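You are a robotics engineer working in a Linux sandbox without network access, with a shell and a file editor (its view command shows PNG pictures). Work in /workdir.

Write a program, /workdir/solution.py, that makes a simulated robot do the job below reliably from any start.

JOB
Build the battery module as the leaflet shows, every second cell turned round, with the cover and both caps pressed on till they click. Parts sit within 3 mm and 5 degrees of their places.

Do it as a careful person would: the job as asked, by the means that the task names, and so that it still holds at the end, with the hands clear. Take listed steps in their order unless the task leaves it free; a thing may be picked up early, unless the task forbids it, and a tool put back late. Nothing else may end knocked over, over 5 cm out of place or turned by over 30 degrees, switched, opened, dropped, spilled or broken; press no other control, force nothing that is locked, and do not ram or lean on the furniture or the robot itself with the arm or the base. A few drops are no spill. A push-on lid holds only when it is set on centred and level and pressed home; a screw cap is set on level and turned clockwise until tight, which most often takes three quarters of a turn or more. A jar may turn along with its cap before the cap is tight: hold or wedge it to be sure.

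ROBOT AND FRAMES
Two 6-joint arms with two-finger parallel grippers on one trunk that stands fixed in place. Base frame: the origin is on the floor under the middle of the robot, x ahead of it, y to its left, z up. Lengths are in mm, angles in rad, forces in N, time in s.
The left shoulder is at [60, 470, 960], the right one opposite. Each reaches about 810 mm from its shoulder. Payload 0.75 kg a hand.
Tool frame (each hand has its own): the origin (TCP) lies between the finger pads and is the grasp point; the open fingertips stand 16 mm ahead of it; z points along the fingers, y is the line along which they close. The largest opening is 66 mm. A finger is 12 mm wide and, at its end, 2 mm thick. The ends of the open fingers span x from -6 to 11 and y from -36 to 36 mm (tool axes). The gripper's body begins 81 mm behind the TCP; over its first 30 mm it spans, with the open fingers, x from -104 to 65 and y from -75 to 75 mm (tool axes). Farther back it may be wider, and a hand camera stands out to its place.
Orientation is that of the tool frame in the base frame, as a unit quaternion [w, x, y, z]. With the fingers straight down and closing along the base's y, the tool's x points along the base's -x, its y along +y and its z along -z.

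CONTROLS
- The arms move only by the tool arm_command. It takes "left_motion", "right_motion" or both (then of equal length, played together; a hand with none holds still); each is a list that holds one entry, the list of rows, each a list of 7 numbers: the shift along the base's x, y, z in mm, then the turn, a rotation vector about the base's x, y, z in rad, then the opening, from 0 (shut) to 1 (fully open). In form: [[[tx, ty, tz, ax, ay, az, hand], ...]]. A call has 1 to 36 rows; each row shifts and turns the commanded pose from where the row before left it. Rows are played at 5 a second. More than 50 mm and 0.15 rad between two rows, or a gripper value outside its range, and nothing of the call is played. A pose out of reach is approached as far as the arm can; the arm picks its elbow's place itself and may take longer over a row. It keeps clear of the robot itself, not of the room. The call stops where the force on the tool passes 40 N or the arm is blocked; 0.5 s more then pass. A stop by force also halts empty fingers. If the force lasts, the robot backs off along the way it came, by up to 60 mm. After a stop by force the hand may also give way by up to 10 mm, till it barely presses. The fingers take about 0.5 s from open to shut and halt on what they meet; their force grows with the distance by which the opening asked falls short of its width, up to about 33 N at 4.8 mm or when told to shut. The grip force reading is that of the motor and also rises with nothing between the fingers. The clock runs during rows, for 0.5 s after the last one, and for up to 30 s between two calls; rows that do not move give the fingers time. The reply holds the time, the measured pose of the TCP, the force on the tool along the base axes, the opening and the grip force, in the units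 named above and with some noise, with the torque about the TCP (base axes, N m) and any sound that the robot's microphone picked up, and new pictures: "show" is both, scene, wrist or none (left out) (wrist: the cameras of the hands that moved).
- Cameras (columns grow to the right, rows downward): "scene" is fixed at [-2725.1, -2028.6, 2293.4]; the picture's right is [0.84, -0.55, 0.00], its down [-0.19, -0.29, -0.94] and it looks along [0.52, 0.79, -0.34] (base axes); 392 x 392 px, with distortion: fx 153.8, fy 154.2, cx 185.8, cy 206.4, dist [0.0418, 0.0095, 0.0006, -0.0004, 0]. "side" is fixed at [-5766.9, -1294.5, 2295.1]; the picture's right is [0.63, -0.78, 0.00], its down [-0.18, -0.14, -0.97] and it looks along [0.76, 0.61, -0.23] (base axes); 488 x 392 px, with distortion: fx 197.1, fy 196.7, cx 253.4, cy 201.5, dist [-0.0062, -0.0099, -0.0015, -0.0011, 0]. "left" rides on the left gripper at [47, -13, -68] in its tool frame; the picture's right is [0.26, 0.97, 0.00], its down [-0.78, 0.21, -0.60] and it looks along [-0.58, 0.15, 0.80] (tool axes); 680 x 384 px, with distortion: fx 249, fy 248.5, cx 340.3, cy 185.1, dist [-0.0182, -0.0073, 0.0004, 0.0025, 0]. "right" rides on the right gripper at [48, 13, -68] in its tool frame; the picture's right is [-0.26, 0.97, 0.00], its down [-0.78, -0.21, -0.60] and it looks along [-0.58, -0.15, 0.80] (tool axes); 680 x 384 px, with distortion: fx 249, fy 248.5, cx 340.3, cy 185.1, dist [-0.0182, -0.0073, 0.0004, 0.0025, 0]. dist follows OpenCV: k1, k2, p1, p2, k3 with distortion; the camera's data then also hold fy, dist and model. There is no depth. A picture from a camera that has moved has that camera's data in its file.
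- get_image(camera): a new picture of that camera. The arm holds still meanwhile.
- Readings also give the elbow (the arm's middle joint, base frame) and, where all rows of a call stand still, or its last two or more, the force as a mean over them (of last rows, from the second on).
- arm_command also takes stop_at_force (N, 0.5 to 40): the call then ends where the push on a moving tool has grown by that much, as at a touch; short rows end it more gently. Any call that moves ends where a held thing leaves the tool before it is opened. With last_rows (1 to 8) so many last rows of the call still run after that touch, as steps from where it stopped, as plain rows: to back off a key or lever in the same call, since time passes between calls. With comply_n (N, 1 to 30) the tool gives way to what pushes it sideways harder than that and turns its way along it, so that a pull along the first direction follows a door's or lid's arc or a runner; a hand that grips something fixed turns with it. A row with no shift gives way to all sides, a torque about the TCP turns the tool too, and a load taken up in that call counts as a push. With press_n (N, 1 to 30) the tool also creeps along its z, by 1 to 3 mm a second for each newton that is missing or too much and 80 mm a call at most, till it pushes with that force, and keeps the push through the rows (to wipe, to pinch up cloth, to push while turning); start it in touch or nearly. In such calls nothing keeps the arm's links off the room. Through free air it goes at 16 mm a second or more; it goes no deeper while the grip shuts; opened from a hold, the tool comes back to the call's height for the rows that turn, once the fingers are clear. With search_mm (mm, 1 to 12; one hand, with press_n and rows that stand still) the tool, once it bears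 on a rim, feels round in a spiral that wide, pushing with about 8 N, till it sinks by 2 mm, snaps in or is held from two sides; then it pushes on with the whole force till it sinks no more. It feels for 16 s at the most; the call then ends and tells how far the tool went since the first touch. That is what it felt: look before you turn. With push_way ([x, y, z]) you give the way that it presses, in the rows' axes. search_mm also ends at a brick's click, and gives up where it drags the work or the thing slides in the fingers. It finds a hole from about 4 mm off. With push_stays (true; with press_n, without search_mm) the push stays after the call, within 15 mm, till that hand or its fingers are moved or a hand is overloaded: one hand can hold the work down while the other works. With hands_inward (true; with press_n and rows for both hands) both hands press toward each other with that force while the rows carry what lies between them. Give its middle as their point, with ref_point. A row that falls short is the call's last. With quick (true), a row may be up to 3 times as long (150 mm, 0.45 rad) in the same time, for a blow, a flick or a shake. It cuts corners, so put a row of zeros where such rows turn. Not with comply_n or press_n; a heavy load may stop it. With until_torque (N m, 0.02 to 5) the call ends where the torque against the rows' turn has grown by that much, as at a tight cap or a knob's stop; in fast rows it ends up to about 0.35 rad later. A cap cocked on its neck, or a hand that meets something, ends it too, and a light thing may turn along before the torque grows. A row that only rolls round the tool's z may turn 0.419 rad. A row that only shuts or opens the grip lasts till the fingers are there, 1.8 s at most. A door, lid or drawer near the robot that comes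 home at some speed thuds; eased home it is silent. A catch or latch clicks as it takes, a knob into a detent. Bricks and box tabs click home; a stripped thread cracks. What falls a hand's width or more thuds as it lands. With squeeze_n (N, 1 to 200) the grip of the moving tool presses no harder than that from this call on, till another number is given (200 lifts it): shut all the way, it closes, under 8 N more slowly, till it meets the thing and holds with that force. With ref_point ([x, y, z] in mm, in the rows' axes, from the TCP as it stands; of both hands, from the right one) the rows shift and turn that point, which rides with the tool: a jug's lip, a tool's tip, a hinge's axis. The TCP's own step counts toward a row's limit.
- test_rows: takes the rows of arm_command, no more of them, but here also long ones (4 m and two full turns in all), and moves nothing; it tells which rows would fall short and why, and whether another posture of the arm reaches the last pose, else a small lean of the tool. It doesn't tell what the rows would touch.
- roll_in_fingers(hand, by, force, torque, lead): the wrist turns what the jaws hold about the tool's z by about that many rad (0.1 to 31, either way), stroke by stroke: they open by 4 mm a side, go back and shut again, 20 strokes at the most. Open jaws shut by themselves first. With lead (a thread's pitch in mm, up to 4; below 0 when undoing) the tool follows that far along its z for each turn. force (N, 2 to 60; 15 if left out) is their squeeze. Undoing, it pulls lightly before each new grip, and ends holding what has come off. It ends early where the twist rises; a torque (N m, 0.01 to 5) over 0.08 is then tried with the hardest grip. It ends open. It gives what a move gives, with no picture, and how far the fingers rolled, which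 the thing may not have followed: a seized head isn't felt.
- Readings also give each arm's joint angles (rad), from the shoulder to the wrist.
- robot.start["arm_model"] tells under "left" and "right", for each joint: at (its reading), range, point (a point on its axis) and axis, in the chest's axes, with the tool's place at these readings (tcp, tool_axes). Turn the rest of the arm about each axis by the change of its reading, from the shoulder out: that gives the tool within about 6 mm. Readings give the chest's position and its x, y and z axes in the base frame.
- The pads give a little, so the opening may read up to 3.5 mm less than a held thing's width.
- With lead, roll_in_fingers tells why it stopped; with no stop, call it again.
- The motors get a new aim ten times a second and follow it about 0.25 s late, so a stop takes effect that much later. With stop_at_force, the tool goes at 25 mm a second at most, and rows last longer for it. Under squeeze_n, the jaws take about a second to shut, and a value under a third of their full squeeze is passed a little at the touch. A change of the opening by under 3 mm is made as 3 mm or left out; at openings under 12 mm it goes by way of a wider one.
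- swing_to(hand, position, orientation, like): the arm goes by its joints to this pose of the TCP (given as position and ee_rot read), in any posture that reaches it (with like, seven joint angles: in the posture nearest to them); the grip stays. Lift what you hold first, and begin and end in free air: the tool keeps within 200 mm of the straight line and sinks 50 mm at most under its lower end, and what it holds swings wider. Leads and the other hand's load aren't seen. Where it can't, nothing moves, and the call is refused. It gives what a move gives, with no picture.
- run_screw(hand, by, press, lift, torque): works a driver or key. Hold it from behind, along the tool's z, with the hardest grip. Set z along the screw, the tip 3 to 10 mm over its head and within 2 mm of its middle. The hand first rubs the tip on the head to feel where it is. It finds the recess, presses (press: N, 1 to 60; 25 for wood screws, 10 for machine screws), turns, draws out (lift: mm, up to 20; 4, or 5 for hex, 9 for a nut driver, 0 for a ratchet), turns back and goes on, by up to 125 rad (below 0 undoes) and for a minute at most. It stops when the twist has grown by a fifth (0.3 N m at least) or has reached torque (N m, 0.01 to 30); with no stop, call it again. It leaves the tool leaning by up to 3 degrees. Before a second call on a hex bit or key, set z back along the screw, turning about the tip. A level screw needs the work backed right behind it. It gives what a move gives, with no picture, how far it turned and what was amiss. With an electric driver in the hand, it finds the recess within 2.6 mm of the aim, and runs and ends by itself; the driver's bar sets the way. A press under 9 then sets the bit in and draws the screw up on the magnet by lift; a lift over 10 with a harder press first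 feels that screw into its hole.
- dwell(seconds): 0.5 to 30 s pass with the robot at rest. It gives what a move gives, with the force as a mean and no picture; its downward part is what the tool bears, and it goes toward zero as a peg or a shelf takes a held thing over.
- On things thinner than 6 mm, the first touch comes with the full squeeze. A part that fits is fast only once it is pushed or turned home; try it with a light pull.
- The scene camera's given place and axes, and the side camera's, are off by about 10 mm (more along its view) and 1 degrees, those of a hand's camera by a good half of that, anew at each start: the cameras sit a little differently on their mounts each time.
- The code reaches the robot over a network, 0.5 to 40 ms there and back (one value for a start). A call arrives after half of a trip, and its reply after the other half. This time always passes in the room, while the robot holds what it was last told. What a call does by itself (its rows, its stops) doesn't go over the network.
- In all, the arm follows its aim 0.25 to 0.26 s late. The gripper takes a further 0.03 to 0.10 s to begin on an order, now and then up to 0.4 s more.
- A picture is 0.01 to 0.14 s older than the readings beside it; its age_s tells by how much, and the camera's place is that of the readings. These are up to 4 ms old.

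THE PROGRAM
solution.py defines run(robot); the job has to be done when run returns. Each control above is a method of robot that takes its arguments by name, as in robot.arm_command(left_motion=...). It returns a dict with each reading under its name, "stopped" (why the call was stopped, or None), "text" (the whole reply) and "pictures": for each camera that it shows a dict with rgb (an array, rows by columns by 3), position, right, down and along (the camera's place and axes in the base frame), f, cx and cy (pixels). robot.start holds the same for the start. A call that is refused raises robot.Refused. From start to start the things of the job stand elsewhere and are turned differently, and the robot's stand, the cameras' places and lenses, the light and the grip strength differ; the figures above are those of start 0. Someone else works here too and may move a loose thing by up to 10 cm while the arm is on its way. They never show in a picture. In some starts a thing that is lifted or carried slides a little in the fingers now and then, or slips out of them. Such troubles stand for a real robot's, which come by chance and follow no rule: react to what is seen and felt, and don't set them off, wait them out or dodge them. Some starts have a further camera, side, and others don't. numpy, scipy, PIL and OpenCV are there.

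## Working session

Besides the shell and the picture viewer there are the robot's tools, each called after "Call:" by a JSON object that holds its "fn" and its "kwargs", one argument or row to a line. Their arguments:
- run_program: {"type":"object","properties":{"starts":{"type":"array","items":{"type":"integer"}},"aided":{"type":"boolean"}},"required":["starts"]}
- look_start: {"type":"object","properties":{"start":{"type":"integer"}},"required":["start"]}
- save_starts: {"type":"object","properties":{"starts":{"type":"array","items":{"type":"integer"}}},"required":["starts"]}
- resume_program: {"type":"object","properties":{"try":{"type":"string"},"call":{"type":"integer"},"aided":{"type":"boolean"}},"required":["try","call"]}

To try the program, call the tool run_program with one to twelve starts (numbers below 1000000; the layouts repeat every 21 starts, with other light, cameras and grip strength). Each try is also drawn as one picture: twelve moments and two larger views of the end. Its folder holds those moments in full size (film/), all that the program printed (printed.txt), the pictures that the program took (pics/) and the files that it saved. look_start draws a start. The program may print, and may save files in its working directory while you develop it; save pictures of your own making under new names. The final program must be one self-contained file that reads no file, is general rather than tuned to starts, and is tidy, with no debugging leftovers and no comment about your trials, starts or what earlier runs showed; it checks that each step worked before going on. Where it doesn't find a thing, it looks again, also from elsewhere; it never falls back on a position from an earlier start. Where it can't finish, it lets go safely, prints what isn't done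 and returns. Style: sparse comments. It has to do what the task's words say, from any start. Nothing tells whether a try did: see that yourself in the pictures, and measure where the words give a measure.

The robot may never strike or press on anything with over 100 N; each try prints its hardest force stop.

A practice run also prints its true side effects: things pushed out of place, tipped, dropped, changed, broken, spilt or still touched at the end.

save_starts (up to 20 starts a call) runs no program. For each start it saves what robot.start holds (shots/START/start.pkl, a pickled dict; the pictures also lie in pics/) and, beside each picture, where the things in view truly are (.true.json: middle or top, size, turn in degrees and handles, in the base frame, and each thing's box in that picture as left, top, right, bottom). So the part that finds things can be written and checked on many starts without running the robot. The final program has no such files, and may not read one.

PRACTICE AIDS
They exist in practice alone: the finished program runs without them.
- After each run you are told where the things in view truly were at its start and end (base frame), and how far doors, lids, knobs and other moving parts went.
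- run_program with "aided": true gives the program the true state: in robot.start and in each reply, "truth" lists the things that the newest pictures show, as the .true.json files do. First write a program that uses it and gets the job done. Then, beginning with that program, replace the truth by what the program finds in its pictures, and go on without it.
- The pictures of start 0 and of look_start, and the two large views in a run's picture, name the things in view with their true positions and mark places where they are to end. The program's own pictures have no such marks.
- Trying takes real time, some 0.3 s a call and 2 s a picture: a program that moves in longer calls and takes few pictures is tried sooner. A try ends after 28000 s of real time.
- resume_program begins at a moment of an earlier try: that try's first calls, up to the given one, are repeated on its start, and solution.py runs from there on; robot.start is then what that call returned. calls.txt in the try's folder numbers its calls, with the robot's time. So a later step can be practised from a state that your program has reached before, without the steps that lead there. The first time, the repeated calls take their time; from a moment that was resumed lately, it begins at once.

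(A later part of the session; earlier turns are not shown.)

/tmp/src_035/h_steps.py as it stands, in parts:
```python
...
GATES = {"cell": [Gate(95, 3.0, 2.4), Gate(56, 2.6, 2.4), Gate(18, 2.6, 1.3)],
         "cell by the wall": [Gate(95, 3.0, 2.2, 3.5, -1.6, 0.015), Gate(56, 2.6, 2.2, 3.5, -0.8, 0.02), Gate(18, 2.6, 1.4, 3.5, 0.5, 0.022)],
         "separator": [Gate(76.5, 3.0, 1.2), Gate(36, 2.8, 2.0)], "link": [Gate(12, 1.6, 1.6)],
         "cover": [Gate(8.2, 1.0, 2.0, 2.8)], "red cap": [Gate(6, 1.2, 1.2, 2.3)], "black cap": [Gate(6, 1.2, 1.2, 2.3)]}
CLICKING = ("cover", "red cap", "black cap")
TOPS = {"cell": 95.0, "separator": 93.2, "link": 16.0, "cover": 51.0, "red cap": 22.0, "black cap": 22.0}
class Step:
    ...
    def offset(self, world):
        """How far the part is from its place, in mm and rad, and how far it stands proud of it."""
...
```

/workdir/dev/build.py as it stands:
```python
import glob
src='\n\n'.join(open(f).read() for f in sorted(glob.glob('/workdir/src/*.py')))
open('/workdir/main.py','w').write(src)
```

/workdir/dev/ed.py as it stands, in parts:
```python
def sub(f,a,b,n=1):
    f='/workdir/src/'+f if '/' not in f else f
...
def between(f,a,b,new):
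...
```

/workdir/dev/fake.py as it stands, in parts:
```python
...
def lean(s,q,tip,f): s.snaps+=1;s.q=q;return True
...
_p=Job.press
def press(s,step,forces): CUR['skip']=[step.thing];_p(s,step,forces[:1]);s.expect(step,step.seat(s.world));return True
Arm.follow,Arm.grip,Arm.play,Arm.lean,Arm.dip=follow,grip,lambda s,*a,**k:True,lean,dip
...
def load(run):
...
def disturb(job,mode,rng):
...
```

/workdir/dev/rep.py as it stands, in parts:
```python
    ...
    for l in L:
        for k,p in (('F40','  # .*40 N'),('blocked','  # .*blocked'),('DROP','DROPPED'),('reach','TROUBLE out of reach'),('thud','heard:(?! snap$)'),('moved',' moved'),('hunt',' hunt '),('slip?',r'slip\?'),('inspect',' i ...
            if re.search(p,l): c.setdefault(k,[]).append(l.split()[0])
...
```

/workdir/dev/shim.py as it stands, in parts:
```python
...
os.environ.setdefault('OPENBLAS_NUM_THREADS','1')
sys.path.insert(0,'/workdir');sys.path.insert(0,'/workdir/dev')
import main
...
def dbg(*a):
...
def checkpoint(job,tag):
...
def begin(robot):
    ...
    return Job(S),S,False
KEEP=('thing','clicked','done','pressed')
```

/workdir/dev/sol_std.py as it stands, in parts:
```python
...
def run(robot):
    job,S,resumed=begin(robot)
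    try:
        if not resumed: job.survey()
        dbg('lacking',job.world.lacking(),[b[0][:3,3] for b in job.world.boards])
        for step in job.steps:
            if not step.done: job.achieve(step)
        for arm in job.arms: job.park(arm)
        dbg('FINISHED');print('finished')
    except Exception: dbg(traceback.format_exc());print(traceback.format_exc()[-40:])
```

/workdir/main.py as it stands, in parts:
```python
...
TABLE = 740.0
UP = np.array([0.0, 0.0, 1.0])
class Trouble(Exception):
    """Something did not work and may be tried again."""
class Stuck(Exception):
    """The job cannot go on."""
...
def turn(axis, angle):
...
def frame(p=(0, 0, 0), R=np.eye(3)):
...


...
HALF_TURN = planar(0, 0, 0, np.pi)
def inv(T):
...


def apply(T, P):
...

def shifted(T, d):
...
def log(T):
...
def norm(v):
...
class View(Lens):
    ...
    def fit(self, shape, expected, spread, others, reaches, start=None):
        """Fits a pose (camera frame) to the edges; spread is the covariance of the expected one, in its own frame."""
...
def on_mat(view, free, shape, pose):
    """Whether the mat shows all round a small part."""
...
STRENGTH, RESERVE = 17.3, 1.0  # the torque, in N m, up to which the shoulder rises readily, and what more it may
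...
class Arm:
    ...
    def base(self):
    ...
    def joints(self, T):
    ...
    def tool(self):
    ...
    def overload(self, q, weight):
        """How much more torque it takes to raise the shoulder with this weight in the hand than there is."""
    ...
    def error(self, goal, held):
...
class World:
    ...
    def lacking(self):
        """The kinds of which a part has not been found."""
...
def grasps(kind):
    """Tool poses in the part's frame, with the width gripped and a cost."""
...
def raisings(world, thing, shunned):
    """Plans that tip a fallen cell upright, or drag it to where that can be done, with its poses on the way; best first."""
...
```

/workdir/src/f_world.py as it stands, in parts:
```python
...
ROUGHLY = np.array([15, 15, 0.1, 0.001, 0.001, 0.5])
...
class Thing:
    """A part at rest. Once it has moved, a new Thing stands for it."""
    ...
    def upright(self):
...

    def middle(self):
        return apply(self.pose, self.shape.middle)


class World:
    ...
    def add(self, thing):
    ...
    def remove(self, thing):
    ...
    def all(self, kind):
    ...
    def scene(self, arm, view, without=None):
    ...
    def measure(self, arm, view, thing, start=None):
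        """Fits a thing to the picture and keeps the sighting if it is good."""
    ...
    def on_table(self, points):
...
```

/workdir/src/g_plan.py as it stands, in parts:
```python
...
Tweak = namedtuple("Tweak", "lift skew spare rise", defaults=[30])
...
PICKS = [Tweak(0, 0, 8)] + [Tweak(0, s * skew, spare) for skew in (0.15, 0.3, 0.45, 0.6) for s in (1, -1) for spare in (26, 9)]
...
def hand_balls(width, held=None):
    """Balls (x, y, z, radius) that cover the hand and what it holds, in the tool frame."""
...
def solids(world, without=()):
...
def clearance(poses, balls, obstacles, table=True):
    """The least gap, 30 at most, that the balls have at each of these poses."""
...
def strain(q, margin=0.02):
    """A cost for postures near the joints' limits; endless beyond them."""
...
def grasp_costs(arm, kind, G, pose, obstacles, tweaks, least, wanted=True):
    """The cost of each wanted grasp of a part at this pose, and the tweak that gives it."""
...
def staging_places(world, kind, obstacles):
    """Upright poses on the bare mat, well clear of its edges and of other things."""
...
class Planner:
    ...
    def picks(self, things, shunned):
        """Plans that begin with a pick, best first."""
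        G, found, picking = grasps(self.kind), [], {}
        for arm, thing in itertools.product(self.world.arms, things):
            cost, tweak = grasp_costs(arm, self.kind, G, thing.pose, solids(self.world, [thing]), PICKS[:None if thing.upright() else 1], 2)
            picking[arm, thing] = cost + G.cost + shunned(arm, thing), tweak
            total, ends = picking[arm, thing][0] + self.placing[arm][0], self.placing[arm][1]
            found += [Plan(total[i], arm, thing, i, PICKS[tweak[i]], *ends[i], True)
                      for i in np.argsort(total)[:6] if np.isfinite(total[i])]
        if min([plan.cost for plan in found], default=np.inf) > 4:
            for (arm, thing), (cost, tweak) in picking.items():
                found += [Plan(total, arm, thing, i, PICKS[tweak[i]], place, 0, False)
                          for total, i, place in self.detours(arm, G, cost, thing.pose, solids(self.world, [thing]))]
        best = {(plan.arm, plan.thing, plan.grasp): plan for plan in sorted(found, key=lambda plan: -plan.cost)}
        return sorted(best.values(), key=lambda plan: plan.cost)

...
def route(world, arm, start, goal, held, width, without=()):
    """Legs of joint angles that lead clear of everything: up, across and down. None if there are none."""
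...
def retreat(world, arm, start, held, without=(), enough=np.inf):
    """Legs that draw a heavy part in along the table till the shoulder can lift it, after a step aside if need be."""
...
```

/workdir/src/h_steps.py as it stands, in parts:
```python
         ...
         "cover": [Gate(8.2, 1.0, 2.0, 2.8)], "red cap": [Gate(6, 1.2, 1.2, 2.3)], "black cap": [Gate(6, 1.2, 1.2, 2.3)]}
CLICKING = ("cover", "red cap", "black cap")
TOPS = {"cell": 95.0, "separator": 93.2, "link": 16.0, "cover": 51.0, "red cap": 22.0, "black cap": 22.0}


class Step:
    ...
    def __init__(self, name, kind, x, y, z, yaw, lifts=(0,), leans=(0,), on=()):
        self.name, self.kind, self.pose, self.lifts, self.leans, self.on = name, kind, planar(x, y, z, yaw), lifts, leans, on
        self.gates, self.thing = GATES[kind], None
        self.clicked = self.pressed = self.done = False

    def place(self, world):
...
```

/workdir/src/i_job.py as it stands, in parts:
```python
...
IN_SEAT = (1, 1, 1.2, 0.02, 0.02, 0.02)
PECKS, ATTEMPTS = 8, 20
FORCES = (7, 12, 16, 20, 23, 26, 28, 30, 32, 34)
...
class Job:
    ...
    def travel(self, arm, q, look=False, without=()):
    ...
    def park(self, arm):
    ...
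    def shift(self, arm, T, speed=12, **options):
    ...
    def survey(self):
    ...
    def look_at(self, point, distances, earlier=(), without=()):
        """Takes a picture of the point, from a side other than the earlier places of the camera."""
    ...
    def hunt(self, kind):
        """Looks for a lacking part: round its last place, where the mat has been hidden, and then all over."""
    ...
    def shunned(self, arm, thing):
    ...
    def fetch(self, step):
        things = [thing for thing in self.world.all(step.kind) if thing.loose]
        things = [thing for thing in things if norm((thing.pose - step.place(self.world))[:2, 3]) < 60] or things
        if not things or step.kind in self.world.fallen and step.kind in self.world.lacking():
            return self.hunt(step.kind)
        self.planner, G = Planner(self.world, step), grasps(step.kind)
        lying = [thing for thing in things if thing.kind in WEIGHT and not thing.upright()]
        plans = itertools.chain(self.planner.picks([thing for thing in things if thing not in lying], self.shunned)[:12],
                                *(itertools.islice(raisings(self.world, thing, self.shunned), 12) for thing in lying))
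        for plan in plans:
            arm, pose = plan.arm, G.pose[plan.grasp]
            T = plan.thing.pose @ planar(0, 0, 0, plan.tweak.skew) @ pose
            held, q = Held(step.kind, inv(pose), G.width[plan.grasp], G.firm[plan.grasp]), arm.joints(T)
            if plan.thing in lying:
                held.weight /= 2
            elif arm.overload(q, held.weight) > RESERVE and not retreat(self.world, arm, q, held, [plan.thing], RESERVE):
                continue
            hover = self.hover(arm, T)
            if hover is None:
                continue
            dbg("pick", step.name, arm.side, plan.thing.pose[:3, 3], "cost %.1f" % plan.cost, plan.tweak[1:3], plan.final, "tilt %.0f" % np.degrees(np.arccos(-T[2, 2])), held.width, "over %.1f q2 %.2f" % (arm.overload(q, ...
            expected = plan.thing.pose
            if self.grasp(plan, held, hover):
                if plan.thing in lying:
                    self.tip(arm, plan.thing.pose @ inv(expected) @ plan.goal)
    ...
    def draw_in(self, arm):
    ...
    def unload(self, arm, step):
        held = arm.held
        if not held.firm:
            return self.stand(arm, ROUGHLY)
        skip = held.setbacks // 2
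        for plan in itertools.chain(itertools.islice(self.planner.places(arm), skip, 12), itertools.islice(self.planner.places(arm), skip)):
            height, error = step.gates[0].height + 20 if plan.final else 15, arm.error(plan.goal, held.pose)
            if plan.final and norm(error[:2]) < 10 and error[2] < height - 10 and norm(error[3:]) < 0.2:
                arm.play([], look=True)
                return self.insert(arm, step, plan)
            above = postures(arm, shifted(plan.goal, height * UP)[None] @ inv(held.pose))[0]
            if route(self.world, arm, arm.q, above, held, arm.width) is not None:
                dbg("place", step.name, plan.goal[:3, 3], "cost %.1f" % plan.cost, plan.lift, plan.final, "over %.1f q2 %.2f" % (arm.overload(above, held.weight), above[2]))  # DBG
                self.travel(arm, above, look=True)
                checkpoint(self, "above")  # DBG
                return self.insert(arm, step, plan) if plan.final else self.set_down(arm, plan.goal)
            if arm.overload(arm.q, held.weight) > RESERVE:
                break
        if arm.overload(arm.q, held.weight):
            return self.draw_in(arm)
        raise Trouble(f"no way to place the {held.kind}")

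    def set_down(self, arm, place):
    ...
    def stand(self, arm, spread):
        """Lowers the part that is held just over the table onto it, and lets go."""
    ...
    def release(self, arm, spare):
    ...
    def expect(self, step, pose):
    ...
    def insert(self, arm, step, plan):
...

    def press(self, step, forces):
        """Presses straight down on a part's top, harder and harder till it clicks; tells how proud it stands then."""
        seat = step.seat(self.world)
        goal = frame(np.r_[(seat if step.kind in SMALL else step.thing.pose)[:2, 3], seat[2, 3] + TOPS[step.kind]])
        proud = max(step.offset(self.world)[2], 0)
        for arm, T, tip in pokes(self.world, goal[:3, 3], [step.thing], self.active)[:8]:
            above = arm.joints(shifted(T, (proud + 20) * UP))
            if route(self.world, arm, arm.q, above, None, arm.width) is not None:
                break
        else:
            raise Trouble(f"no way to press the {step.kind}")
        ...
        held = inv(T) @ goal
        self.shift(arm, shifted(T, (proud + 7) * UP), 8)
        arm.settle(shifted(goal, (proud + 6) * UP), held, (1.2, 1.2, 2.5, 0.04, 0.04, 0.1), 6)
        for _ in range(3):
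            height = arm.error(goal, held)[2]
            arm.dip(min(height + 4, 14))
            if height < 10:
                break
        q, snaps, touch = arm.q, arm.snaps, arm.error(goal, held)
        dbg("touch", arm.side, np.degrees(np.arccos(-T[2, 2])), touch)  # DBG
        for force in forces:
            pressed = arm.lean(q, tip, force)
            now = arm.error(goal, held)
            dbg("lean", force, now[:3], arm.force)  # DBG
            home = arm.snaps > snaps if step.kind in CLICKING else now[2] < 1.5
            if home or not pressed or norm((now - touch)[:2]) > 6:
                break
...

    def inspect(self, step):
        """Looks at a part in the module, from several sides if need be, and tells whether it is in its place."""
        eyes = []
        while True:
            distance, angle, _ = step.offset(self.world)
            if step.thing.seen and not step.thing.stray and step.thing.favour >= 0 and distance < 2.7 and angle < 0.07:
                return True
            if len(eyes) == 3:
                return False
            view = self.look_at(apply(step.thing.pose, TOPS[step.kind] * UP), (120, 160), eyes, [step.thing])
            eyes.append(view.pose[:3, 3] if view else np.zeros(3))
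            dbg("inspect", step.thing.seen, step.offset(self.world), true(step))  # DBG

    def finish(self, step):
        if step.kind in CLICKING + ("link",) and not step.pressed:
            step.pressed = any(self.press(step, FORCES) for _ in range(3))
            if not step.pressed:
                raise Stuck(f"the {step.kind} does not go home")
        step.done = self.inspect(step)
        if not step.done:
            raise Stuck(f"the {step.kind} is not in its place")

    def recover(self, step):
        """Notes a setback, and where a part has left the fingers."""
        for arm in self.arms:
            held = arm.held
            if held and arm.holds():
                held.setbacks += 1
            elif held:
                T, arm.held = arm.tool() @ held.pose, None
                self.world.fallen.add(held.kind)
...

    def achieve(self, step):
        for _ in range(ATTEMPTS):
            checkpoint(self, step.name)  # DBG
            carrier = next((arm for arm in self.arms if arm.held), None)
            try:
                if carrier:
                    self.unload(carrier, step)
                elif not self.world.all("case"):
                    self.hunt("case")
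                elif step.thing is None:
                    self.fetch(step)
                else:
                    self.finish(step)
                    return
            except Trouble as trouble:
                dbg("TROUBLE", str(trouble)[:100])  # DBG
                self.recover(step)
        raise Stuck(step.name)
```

```bash
cd /workdir; cat > /tmp/e1.py <<'E'
import sys;sys.path.insert(0,'/workdir/dev')
from ed import *
sub('h_steps.py','''CLICKING = ("cover", "red cap", "black cap")
''','''CLICKING = ("cover", "red cap", "black cap")
HARDEST = {"cell": 16, "separator": 7, "link": 23}
''')
sub('h_steps.py','''        self.gates, self.thing = GATES[kind], None
        self.clicked = self.pressed = self.done = False
''','''        self.gates, self.thing, self.done = GATES[kind], None, False
''')
between('i_job.py','    def press(self, step, forces):','        seat = step.seat','''    def clicked(self):
        return any(arm.snaps for arm in self.arms)

    def press(self, step):
        """Presses straight down on a part's top, harder and harder, and tells whether it is heard or felt to be home."""
        if step.kind in CLICKING and self.clicked():
            return True
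''')
between('i_job.py','        q, snaps, touch = arm.q','    def inspect','''        q, touch = arm.q, arm.error(goal, held)
        dbg("touch", arm.side, np.degrees(np.arccos(-T[2, 2])), touch)  # DBG
        for force in FORCES:
            pressed = arm.lean(q, tip, force)
            now = arm.error(goal, held)
            dbg("lean", force, now[:3], arm.force)  # DBG
            down = self.clicked() if step.kind in CLICKING else now[2] < 1.5 or force >= HARDEST[step.kind]
            if down or not pressed or norm((now - touch)[:2]) > 6:
                break
        arm.lean(q, tip, 0)
        home = self.clicked() if step.kind in CLICKING else abs(now[2]) < 2.3
        self.expect(step, shifted(seat, (not home) * max(now[2], 0) * UP))
        self.shift(arm, shifted(arm.tool(), 25 * UP))
        return home

''')
between('i_job.py','    def finish(self, step):','    def recover','''    def locate(self, step):
        """Searches round its seat for a part that is not as expected, and tells whether it was found."""
        thing, seat = step.thing, step.seat(self.world)
        view = self.look_at(apply(seat, TOPS[step.kind] * UP), (160, 200), self.eyes, [thing])
        if view is None:
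            return False
        others, middle = self.world.scene(self.active, view, thing), frame(thing.shape.middle)
        starts = [shifted(seat, height * UP) @ middle @ frame(R=turn(axis, tilt)) @ inv(middle)
                  for height in (0, step.gates[-1].height) for axis, tilt in ((0, 0), (0, 0.3), (0, -0.3), (1, 0.3), (1, -0.3))]
        fits = [view.fit(thing.shape, inv(view.pose) @ start, ADRIFT, others, (24, 12, 6, 3, 3)) for start in starts]
        best = max(filter(None, fits), key=lambda fit: fit.match, default=None)
        dbg("locate", best and (best.match, log(inv(seat) @ view.pose @ best.pose)))  # DBG
        if best is None or best.match < 0.72:
            return False
        self.expect(step, view.pose @ best.pose)
        return self.world.measure(self.active, view, step.thing)

    def finish(self, step):
        """Sees a part home. One that will not go home is left to be picked up again."""
        found = False
        for attempt in range(4):
            felt = (attempt > 0 or step.kind in CLICKING + ("link",)) and self.press(step)
            shown = self.inspect(step)
            if step.kind == "cell" and step.thing.favour < -8:
                found = True
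                break
            step.done = felt or shown and step.kind not in CLICKING
            if step.done:
                return
            found = self.locate(step)
            distance, angle, proud = step.offset(self.world)
            if found and (distance ** 2 - proud ** 2 > 3.5 ** 2 or angle > 0.15) or not found and attempt:
                break
        pose = step.thing.pose @ (HALF_TURN if step.thing.favour < -8 else frame())
        dbg("UNDO", found)  # DBG
        self.world.remove(step.thing)
        self.world.fallen.add(step.kind)
        self.world.lost[step.kind], step.thing = pose[:2, 3], None
        if found:
            self.world.add(Thing(step.kind, pose, IN_SEAT))

''')
between('i_job.py','    def achieve(self, step):',None,'''    def achieve(self, step):
        for arm in self.arms:
            arm.snaps = 0
        for _ in range(ATTEMPTS):
            checkpoint(self, step.name)  # DBG
            carrier = next((arm for arm in self.arms if arm.held), None)
            try:
                if carrier:
                    self.unload(carrier, step)
                elif not self.world.all("case"):
                    self.hunt("case")
                elif step.thing is None:
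                    self.fetch(step)
                else:
                    self.finish(step)
            except Trouble as trouble:
                dbg("TROUBLE", str(trouble)[:100])  # DBG
                self.recover(step)
            if step.done:
                return
        raise Stuck(f"the {step.name} does not get into its place")

    def leave(self):
        """Lets go of what is still held, as low down as can be, and takes the hands away."""
        for arm in sorted(self.arms, key=lambda arm: arm is not self.active):
            if arm.held:
                with suppress(Trouble):
                    self.put_away(arm)
            if arm.held:
                with suppress(Trouble):
                    self.shift(arm, shifted(arm.tool(), -self.headroom(arm) * UP), 4)
                self.release(arm, 8)
            for _ in range(3):
                with suppress(Trouble):
                    self.park(arm)
                    break
                with suppress(Trouble):
                    self.shift(arm, shifted(arm.tool(), 50 * UP))


def run(robot):
    job = Job(robot)
    try:
        job.survey()
        for step in job.steps:
            job.achieve(step)
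    except (Stuck, Trouble, np.linalg.LinAlgError) as reason:
        print("Stopped:", reason)
    job.leave()
    undone = [step.name for step in job.steps if not step.done]
    print("Not done: " + ", ".join(undone) if undone else "The battery module is built.")
''')
sub('i_job.py','''        if arm.overload(arm.q, held.weight):
            return self.draw_in(arm)
        raise Trouble(f"no way to place the {held.kind}")
''','''        if arm.overload(arm.q, held.weight) and retreat(self.world, arm, arm.q, held):
            return self.draw_in(arm)
        if held.setbacks < 2:
            raise Trouble(f"no way to place the {held.kind}")
        self.put_away(arm)

    def headroom(self, arm):
        """How far the hand can go straight down before it or its load meets something."""
        depths = np.arange(0, 300, 2.0)
        gaps = clearance(shifted(arm.tool(), -depths[:, None] * UP), hand_balls(arm.width, arm.held), solids(self.world))
        return depths[np.r_[gaps[1:] < min(gaps[0] - 0.5, 0), True].argmax()]

    def put_away(self, arm):
        """Sets the held part down on the table: right below if that is free, else at the nearest place in reach."""
        held, T = arm.held, arm.tool() @ arm.held.pose
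        if T[2, 3] - self.headroom(arm) < TABLE + 5 and self.world.on_table(T[None, :2, 3])[0]:
            return self.stand(arm, ROUGHLY)
        places = staging_places(self.world, held.kind, solids(self.world))
        above = arm.joints(shifted(places, 15 * UP) @ inv(held.pose))
        for k in np.argsort(strain(above) + 0.01 * norm((places - T)[:, :2, 3]))[:20]:
            if route(self.world, arm, arm.q, above[k], held, arm.width) is not None:
                self.travel(arm, above[k], look=True)
                return self.set_down(arm, places[k])
        raise Trouble(f"nowhere to put the {held.kind}")
''')
sub('i_job.py','''ASKEW =''','''ADRIFT = np.diag([5, 5, 5, 0.15, 0.15, 0.15]) ** 2
ASKEW =''')
sub('i_job.py','self.shunned)[:12],','self.shunned)[:24],')
sub('i_job.py','''            elif arm.overload(q, held.weight) > RESERVE and not retreat(self.world, arm, q, held, [plan.thing], RESERVE):
''','''            elif (plan.thing.on_mat() and arm.overload(q, held.weight) > 0.3
                  and not retreat(self.world, arm, q, held, [plan.thing], RESERVE)):
''')
sub('f_world.py','''    def middle(self):''','''    def on_mat(self):
        return self.pose[2, 3] < TABLE + 9

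    def middle(self):''')
sub('g_plan.py','''            cost, tweak = grasp_costs(arm, self.kind, G, thing.pose, solids(self.world, [thing]), PICKS[:None if thing.upright() else 1], 2)
            picking[arm, thing] = cost + G.cost + shunned(arm, thing), tweak
''','''            tweaks = PICKS if thing.upright() and thing.on_mat() else PICKS[:1] + [Tweak(0, 0, 3)]
            cost, chosen = grasp_costs(arm, self.kind, G, thing.pose, solids(self.world, [thing]), tweaks, 2)
            tweak = [tweaks[k] for k in chosen]
            picking[arm, thing] = cost + G.cost + shunned(arm, thing), tweak
''')
sub('g_plan.py','PICKS[tweak[i]], *ends','tweak[i], *ends')
sub('g_plan.py','PICKS[tweak[i]], place','tweak[i], place')
sub('/workdir/dev/fake.py','def press(s,step,forces): CUR[\'skip\']=[step.thing];_p(s,step,forces[:1]);','def press(s,step): CUR[\'skip\']=[step.thing];_p(s,step);')
sub('/workdir/dev/shim.py',"KEEP=('thing','clicked','done','pressed')","KEEP=('thing','done')")
sub('/workdir/dev/sol_std.py',"        for arm in job.arms: job.park(arm)\n","        job.leave()\n")
sub('/workdir/dev/rep.py',"('inspect',' inspect ')","('locate',' locate '),('UNDO','UNDO'),('LYING','LYING')")
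E
python3 /tmp/e1.py; python3 dev/build.py; cp dev/sol_std.py solution.py; cd dev; (timeout 560 python3 fake.py plain 0:1 52 44 > /tmp/o1.txt 2>&1 & timeout 560 python3 fake.py lie 0:2 42 43 45 46 48 49 > /tmp/o2.txt 2>&1; wait); cat /tmp/o1.txt /tmp/o2.txt
```

```text
52 L10 0 STUCK lacking separator l0> l70, l20> {} r60, l30> {} r55 [over 3.2], l50~0.5> {} r50, r65, r55, 50s
44 L2 0 ok l25, r25 [q2 0.56], l30, l50~-0.1> {} r30 {}, r50, r35, r30, r45, r30, r25, r25, l10, l30, 61s
42 L0 0 cell [650 292] STUCK the cell 4 does not get into its place r50, l0> r35, l45> {} r40, !no way to pick the celx20 30s
/workdir/main.py:1761: RuntimeWarning: invalid value encountered in arccos
  dbg("pick", step.name, arm.side, plan.thing.pose[:3, 3], "cost %.1f" % plan.cost, plan.tweak[1:3], plan.final, "tilt %.0f" % np.degrees(np.arccos(-T[2, 2])), held.width, "over %.1f q2 %.2f" % (arm.overload(q, held.weight), q[2]), "" if plan.thing.upright() else "LYING")  # DBG
42 L0 1 cell [341   0] ok l0> r55 {}, l25> {} r35 {}, l45> {} r40 {}, l30>PL l0>PL l5>PL l10>PL lnan> r30, 40s
43 L1 0 cell [395 228] ok r50 {}, l25> {} r35, l30> {} r45, l10>PL l40>PL l5> r30, 37s
43 L1 1 cell [402 230] ok r50 {}, l25> {} r35, l30> {} r45, l15>PL l35>PL l5> r30, 36s
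45 L3 0 cell [ 683 -135] STUCK the cell 4 does not get into its place l10> r50, l20> {} r35, l35> {} r40, [q2 0.51] !no way to pick the celx20 49s
45 L3 1 cell [386  89] ok l10> r50, l35> {} r35, r45>P {} r40~0.6 {-0.05}, l30>PL l15>PL l20>PL lnan> r25, 45s
46 L4 0 cell [664 175] ok r40, r50~-0.1 {}, l0> r30, l55>PLx2 l15> r20, 31s
46 L4 1 cell [492 315] ok r40, r50~-0.1 {}, l40> {} r30, l0>PL l5>PL l0> r20, 27s
48 L6 0 cell [641 159] ok l55, r50 {} {0.05}, l0> r45, l38>PLx2 l25> {} r30, 36s
48 L6 1 cell [576 252] ok l55, r50 {} {0.05}, l50> {} r45, l65>Lx2 lnan> r30, 36s
49 L7 0 cell [384 -55] ok l0> r5, r25 {-0.05}, l25> {} r0, l60>PL l0>PL l15>L l0> r5, 53s
49 L7 1 cell [ 630 -136] STUCK the cell 4 does not get into its place r30 {}, l0> r5, l25> {} r0, !no way to pick the celx20 57s
```

```bash
cd /workdir; python3 dev/build.py; python3 -c "import main"
cat src/b_shapes.py | sed -n '/^def cell/,/^def link/p;/^FALLS/,$p' | head -70
```

```text
def cell_shape():
    faces = stack([(45, 14, 0), (45, 14, 92.5), (43.5, 12.5, 94)], "blue") + box(-43.6, 43.6, -12.6, 12.6, 94, 95, "white")
    faces += patch(-8, 8, -4.5, 4.5, 95.2, "vent")
    boxes = [(-45, 45, -14, 14, 0, 96)]
    for s, paint in ((1, "red"), (-1, "black")):
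        faces += box(s * 17, s * 43.1, -12.2, 12.2, 95, 96.1, paint) + lathe(s * POST, [(6.6, 96), (6.6, 98.7)], paint, 16)
        faces += [(circle(s * POST, 0, 98.8, 6.6, 16), "steel")]
        faces += lathe(s * POST, [(3.2, 98.8), (3.2, 109.5), (1.6, 110.8)], "steel", 8)
        faces += sticker(s * 30.4, s * 14.1, -s * 30.4, s * 14.1, 46.3, 77.1, "white")
        boxes.append((s * POST - 3, s * POST + 3, -3, 3, 96, 111))
    return Shape(faces, boxes, 1)


def separator_shape():
    faces = box(-44.5, 44.5, -1.5, 1.5, 0, 74.3, "yellow")
    faces += stack([(12, 1.5, 74.3), (12, 1.5, 90.5), (9.3, 1.5, 93.2)], "yellow")
    return Shape(faces, [(-44.5, 44.5, -1.5, 1.5, 0, 74.3), (-12, 12, -1.5, 1.5, 74, 93)], 2)


def stand_shape():
    faces = box(-35, 35, -85, 85, 0, 5.8, "wood")
    for y, s in itertools.product((-60, 0, 60), (1, -1)):
        faces += box(-34.7, 34.7, y + s * 2, y + s * 9.2, 5.8, 30, "wood")
    return Shape(faces, [(-35, 35, -85, 85, 0, 30)], 2)


def link_shape():
```

```bash
cd /workdir; grep -n "==\|DROP\|TROUBLE" runs/035_start71/log.txt | sed -n 1,20p; cat > dev/sol_one.py <<'E'
import sys
sys.path.insert(0,'/workdir/dev')
from shim import *
def run(robot):
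    job,S,resumed=begin(robot)
    try:
        if not resumed: job.survey()
        step=next(s for s in job.steps if not s.done)
        job.world.fallen|=set(job.world.lacking())
        job.achieve(step)
        job.leave()
        dbg('FINISHED');print('finished')
    except Exception: dbg(traceback.format_exc());print(traceback.format_exc()[-40:])
E
cp dev/sol_one.py solution.py
```

```text
2:22 == cell 1 t=87 cpu=9 270MB
7:31 == cell 1 t=126 cpu=18 270MB
9:33 == above t=135 cpu=18 270MB
16:52 == cell 1 t=167 cpu=19 270MB
17:52 == cell 3 t=167 cpu=19 270MB
22:63 == cell 3 t=201 cpu=22 270MB
24:65 == above t=213 cpu=23 270MB
27:69 == cell 3 t=221 cpu=23 270MB
32:77 == cell 3 t=237 cpu=24 270MB
34:79 == above t=247 cpu=25 270MB
41:91 == cell 3 t=270 cpu=26 270MB
42:91 == cell 2 t=270 cpu=26 270MB
49:103 == cell 2 t=307 cpu=31 270MB
51:105 == above t=319 cpu=32 270MB
54:109 == cell 2 t=327 cpu=32 270MB
59:118 == cell 2 t=353 cpu=35 270MB
61:121 == above t=374 cpu=35 270MB
69:136 == cell 2 t=400 cpu=36 270MB
70:136 == cell 4 t=400 cpu=36 270MB
77:147 == cell 4 t=439 cpu=40 270MB
```

```bash
cd /workdir; sed -n 70,90p runs/035_start71/log.txt | cut -c1-170
```

```text
136 == cell 4 t=400 cpu=36 270MB
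136 pick cell 4 left (578.0 101.6 739.9) cost 6.1 0 0 8 30 False tilt 35 28.00 over 1.6 q2 1.28
144 at pick [0.8 -0.1 -0.5 | 0.1 0.1 0.1]
145 width 27.80 [0.7 -0.1 -0.3 | 0.1 0.1 0.1]
145 draw in [2, 30, 2, 12] aside 0.00 (0.8 1.3) (0.6 1.6)
146 drawn [-1.0 0.2 -0.3 | 0.3 0.1 0.1] (-0.1 1.7 -4.5)
147 grip 0.90 538 [0.3 0.2 0.7 | 0.2 -0.0 -0.1] 27.80
147 == cell 4 t=439 cpu=40 270MB
147 place cell 4 (270.0 50.0 740.0) cost 4.6 0 False over 0.0 q2 1.25
148   # arm_command stopped in row 7 (left hand): the held thing left the tool; the commanded pose is now the measured one
148 TROUBLE stopped in row 7 (left hand): the held thing left the tool; the commanded pose is now the measured o
148 DROPPED cell (529.7 135.7 838.1) (577.9 101.6 739.9)
148 == cell 4 t=443 cpu=41 282MB
148 pick cell 4 left (529.7 135.7 740.0) cost 5.0 0 0 8 30 False tilt 30 28.00 over 0.1 q2 1.53
151 moved
151 == cell 4 t=450 cpu=45 282MB
153 hunt cell (525.0 140.0) True
155 hunt cell (495.0 225.0) True
158 hunt cell (635.0 -690.0) True
161 hunt cell (490.0 220.0) True
164 hunt cell (495.0 -670.0) True
```

Call:
{"fn": "resume_program", "kwargs": {
  "try": "035_start71",
  "call": 148,
  "aided": true
}}

```text
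start 71: the program ran to its end; ended at 639 s after 61 calls; force stops 0; side effects: none; picture: runs/036_start71/film.png
truly, at the start (base frame, mm): slim prismatic cell middle [412.0, -11.0, 795.0], turned -15.0 degrees; slim prismatic cell middle [575.0, 108.0, 795.0], turned 70.0 degrees; slim prismatic cell middle [629.0, 236.0, 795.0], turned -98.0 degrees; slim prismatic cell middle [627.0, 345.0, 795.0], turned -74.0 degrees; cell separator middle [570.0, -245.0, 792.0], turned -96.0 degrees; push-on link middle [322.0, -140.0, 748.0], turned -84.0 degrees; cell separator middle [564.0, -305.0, 792.0], turned -96.0 degrees; cell separator middle [557.0, -364.0, 792.0], turned -96.0 degrees; push-on link middle [378.0, -391.0, 748.0], turned -12.0 degrees; module cover middle [709.0, -492.0, 765.0], turned 171.0 degrees; black terminal cap middle [440.0, 466.0, 751.0], turned 141.0 degrees; red terminal cap middle [401.0, 246.0, 751.0], turned 134.0 degrees; module case middle [505.0, -50.0, 798.0], turned -90.0 degrees; separator stand middle [564.0, -305.0, 755.0], turned -96.0 degrees
truly, at the end (base frame, mm): slim prismatic cell middle [506.0, -66.0, 808.0], turned -90.0 degrees; slim prismatic cell middle [505.0, -99.0, 808.0], turned 90.0 degrees; slim prismatic cell middle [505.0, -33.0, 808.0], turned 90.0 degrees; slim prismatic cell middle [505.0, 1.0, 808.0], turned -90.0 degrees; cell separator middle [570.0, -245.0, 792.0], turned -96.0 degrees; push-on link middle [322.0, -140.0, 748.0], turned -84.0 degrees; cell separator middle [564.0, -305.0, 792.0], turned -96.0 degrees; push-on link middle [535.0, -511.0, 748.0], turned -28.0 degrees; cell separator middle [557.0, -364.0, 792.0], turned -96.0 degrees; push-on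 link middle [378.0, -391.0, 748.0], turned -12.0 degrees; module cover middle [709.0, -492.0, 765.0], turned 171.0 degrees; black terminal cap middle [440.0, 466.0, 751.0], turned 141.0 degrees; red terminal cap middle [401.0, 246.0, 751.0], turned 134.0 degrees; separator stand middle [564.0, -305.0, 755.0], turned -96.0 degrees
finished
```

```bash
cd /workdir; grep -v "gate\|== " runs/036_start71/log.txt | cut -c1-170
```

```text
148 pick cell 4 left (529.7 135.7 740.0) cost 5.0 0 8 False tilt 30 28.00 over 0.1 q2 1.53 
151 moved
153 hunt cell (525.0 140.0) True
155 hunt cell (495.0 225.0) True
158 hunt cell (635.0 -690.0) True
161 hunt cell (485.0 220.0) True
161 pick cell 4 left (461.2 176.2 754.1) cost 1.1 0 6 False tilt 20 6.40 over 0.0 q2 1.28 LYING
166 at pick [-0.6 0.1 0.6 | -0.2 0.1 -0.3]
167 width 5.40 [-0.3 0.5 0.5 | -0.1 -0.1 -0.1]
170 tipped [2.2 -1.0 1.9 | -0.1 -0.5 0.3]
172 pick cell 4 left (451.5 166.0 740.0) cost 4.5 0 8 False tilt 0 28.00 over 0.0 q2 1.37 
177 at pick [-0.5 -0.4 0.7 | 0.0 -0.1 0.0]
178 width 27.80 [-0.5 -0.3 0.6 | 0.0 -0.1 0.0]
179 grip 0.98 489 [-0.1 0.1 0.5 | 0.0 0.2 -0.1] 27.80
179 place cell 4 (295.0 25.0 740.0) cost 4.5 0 False over 0.0 q2 1.33
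181 grip 0.97 508 [0.1 -0.2 0.1 | -0.1 -0.0 0.0] 27.80
183 set down [295.5 25.8 740.8 | 0.2 -0.0 -135.2]
185 pick cell 4 right (295.5 25.8 740.0) cost 1.5 0 8 True tilt 25 28.00 over 0.0 q2 1.58 
192 at pick [0.6 -1.3 0.3 | 0.1 -0.1 -0.2]
193 width 27.80 [0.7 -1.6 0.4 | -0.0 -0.2 -0.2]
194 grip 0.92 595 [0.8 -0.1 -0.1 | -0.0 -0.3 -0.0] 27.80
194 place cell 4 (505.7 -106.1 753.3) cost 1.1 15.50 True over 0.4 q2 1.13
195 grip 0.90 550 [-0.2 -0.0 -0.0 | -0.0 0.1 -0.0] 27.80
202 end [1.1 0.5 12.7 | 1.7 -0.5 -0.2] (-2.9 -3.1 -9.5)
206 placed 0.79 0.35 0.00 -0.13 true (0.0 0.5 0.0)
209 FINISHED
```

```bash
cd /workdir; cp dev/sol_std.py solution.py; cd dev; cat > /tmp/dl.py <<'E'
import sys;sys.path.insert(0,'/workdir/dev')
from fake import *
for run,seed in (('42',0),('45',0),('49',1)):
    job=load(glob.glob(f'/workdir/runs/*_start{run}')[0].split('/')[-1]);CUR.update(job=job,calls=0,warn=None)
    disturb(job,'lie',np.random.default_rng(seed*1000+int(run)));w=job.world
    t=w.things[-1];w.things=[u for u in w.things if u.kind!='cell' or u is t]
    print(run,t.pose[:3,3],'axis',t.pose[:3,2],'x',t.pose[:3,0],'case',w.all('case')[0].pose[:2,3],[b[0][:2,3] for b in w.boards])
    G=grasps('cell')
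    for arm in w.arms:
        c=grasp_costs(arm,'cell',G,t.pose,solids(w,[t]),[Tweak(0,0,6,10)],2)[0]
        c0=grasp_costs(arm,'cell',G,t.pose,[],[Tweak(0,0,6,10)],2)[0]
        print(arm.side,np.isfinite(c).sum(),np.isfinite(c0).sum(),c.min(),norm(t.middle()[:2]-arm.base()[:2,3]))
    print(len(list(itertools.islice(raisings(w,t,job.shunned),12))))
E
python3 /tmp/dl.py
```

```text
42 [650.78 292.12 785.  ] axis [ 0.67 -0.74  0.  ] x [ 0. -0. -1.] case [566.97 -80.92] [array([787.88, -70.  ])]
left 0 0 inf 664.3220035710206
right 0 0 inf 940.7504757901502
0
45 [ 683.49 -135.46  754.1 ] axis [0.9  0.44 0.  ] x [-0.44  0.9   0.  ] case [ 556.46 -105.44] [array([810., -10.])]
left 0 0 inf 888.4487239035477
right 0 0 inf 763.4018662472005
0
49 [ 630.07 -136.06  754.1 ] axis [-0.79  0.61  0.  ] x [-0.61 -0.79  0.  ] case [ 451.07 -204.47] [array([ 695.88, -170.  ])]
left 3 3 4.328081841478029 777.7602466617568
right 4 33 2.3397319244901675 639.9632195155206
0
```

```bash
cd /workdir/dev; (Q=1 timeout 570 python3 fake.py move 0:3 42 43 45 46 48 49 68 > /tmp/o1.txt 2>&1 & Q=1 timeout 570 python3 fake.py move 0:3 71 72 74 75 76 77 44 > /tmp/o2.txt 2>&1; wait); cat /tmp/o1.txt /tmp/o2.txt | grep "^[0-9]"
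```

```text
43 L1 2 cell [392 -39] ok r50 [q2 0.39] r50, l0> r35, l25> {} r40, l30> {} r30, 56s
44 L2 1 cell [452 159] ok l25, r25 [q2 0.56], l30, l50~-0.1> {} r30 {}, 31s
```

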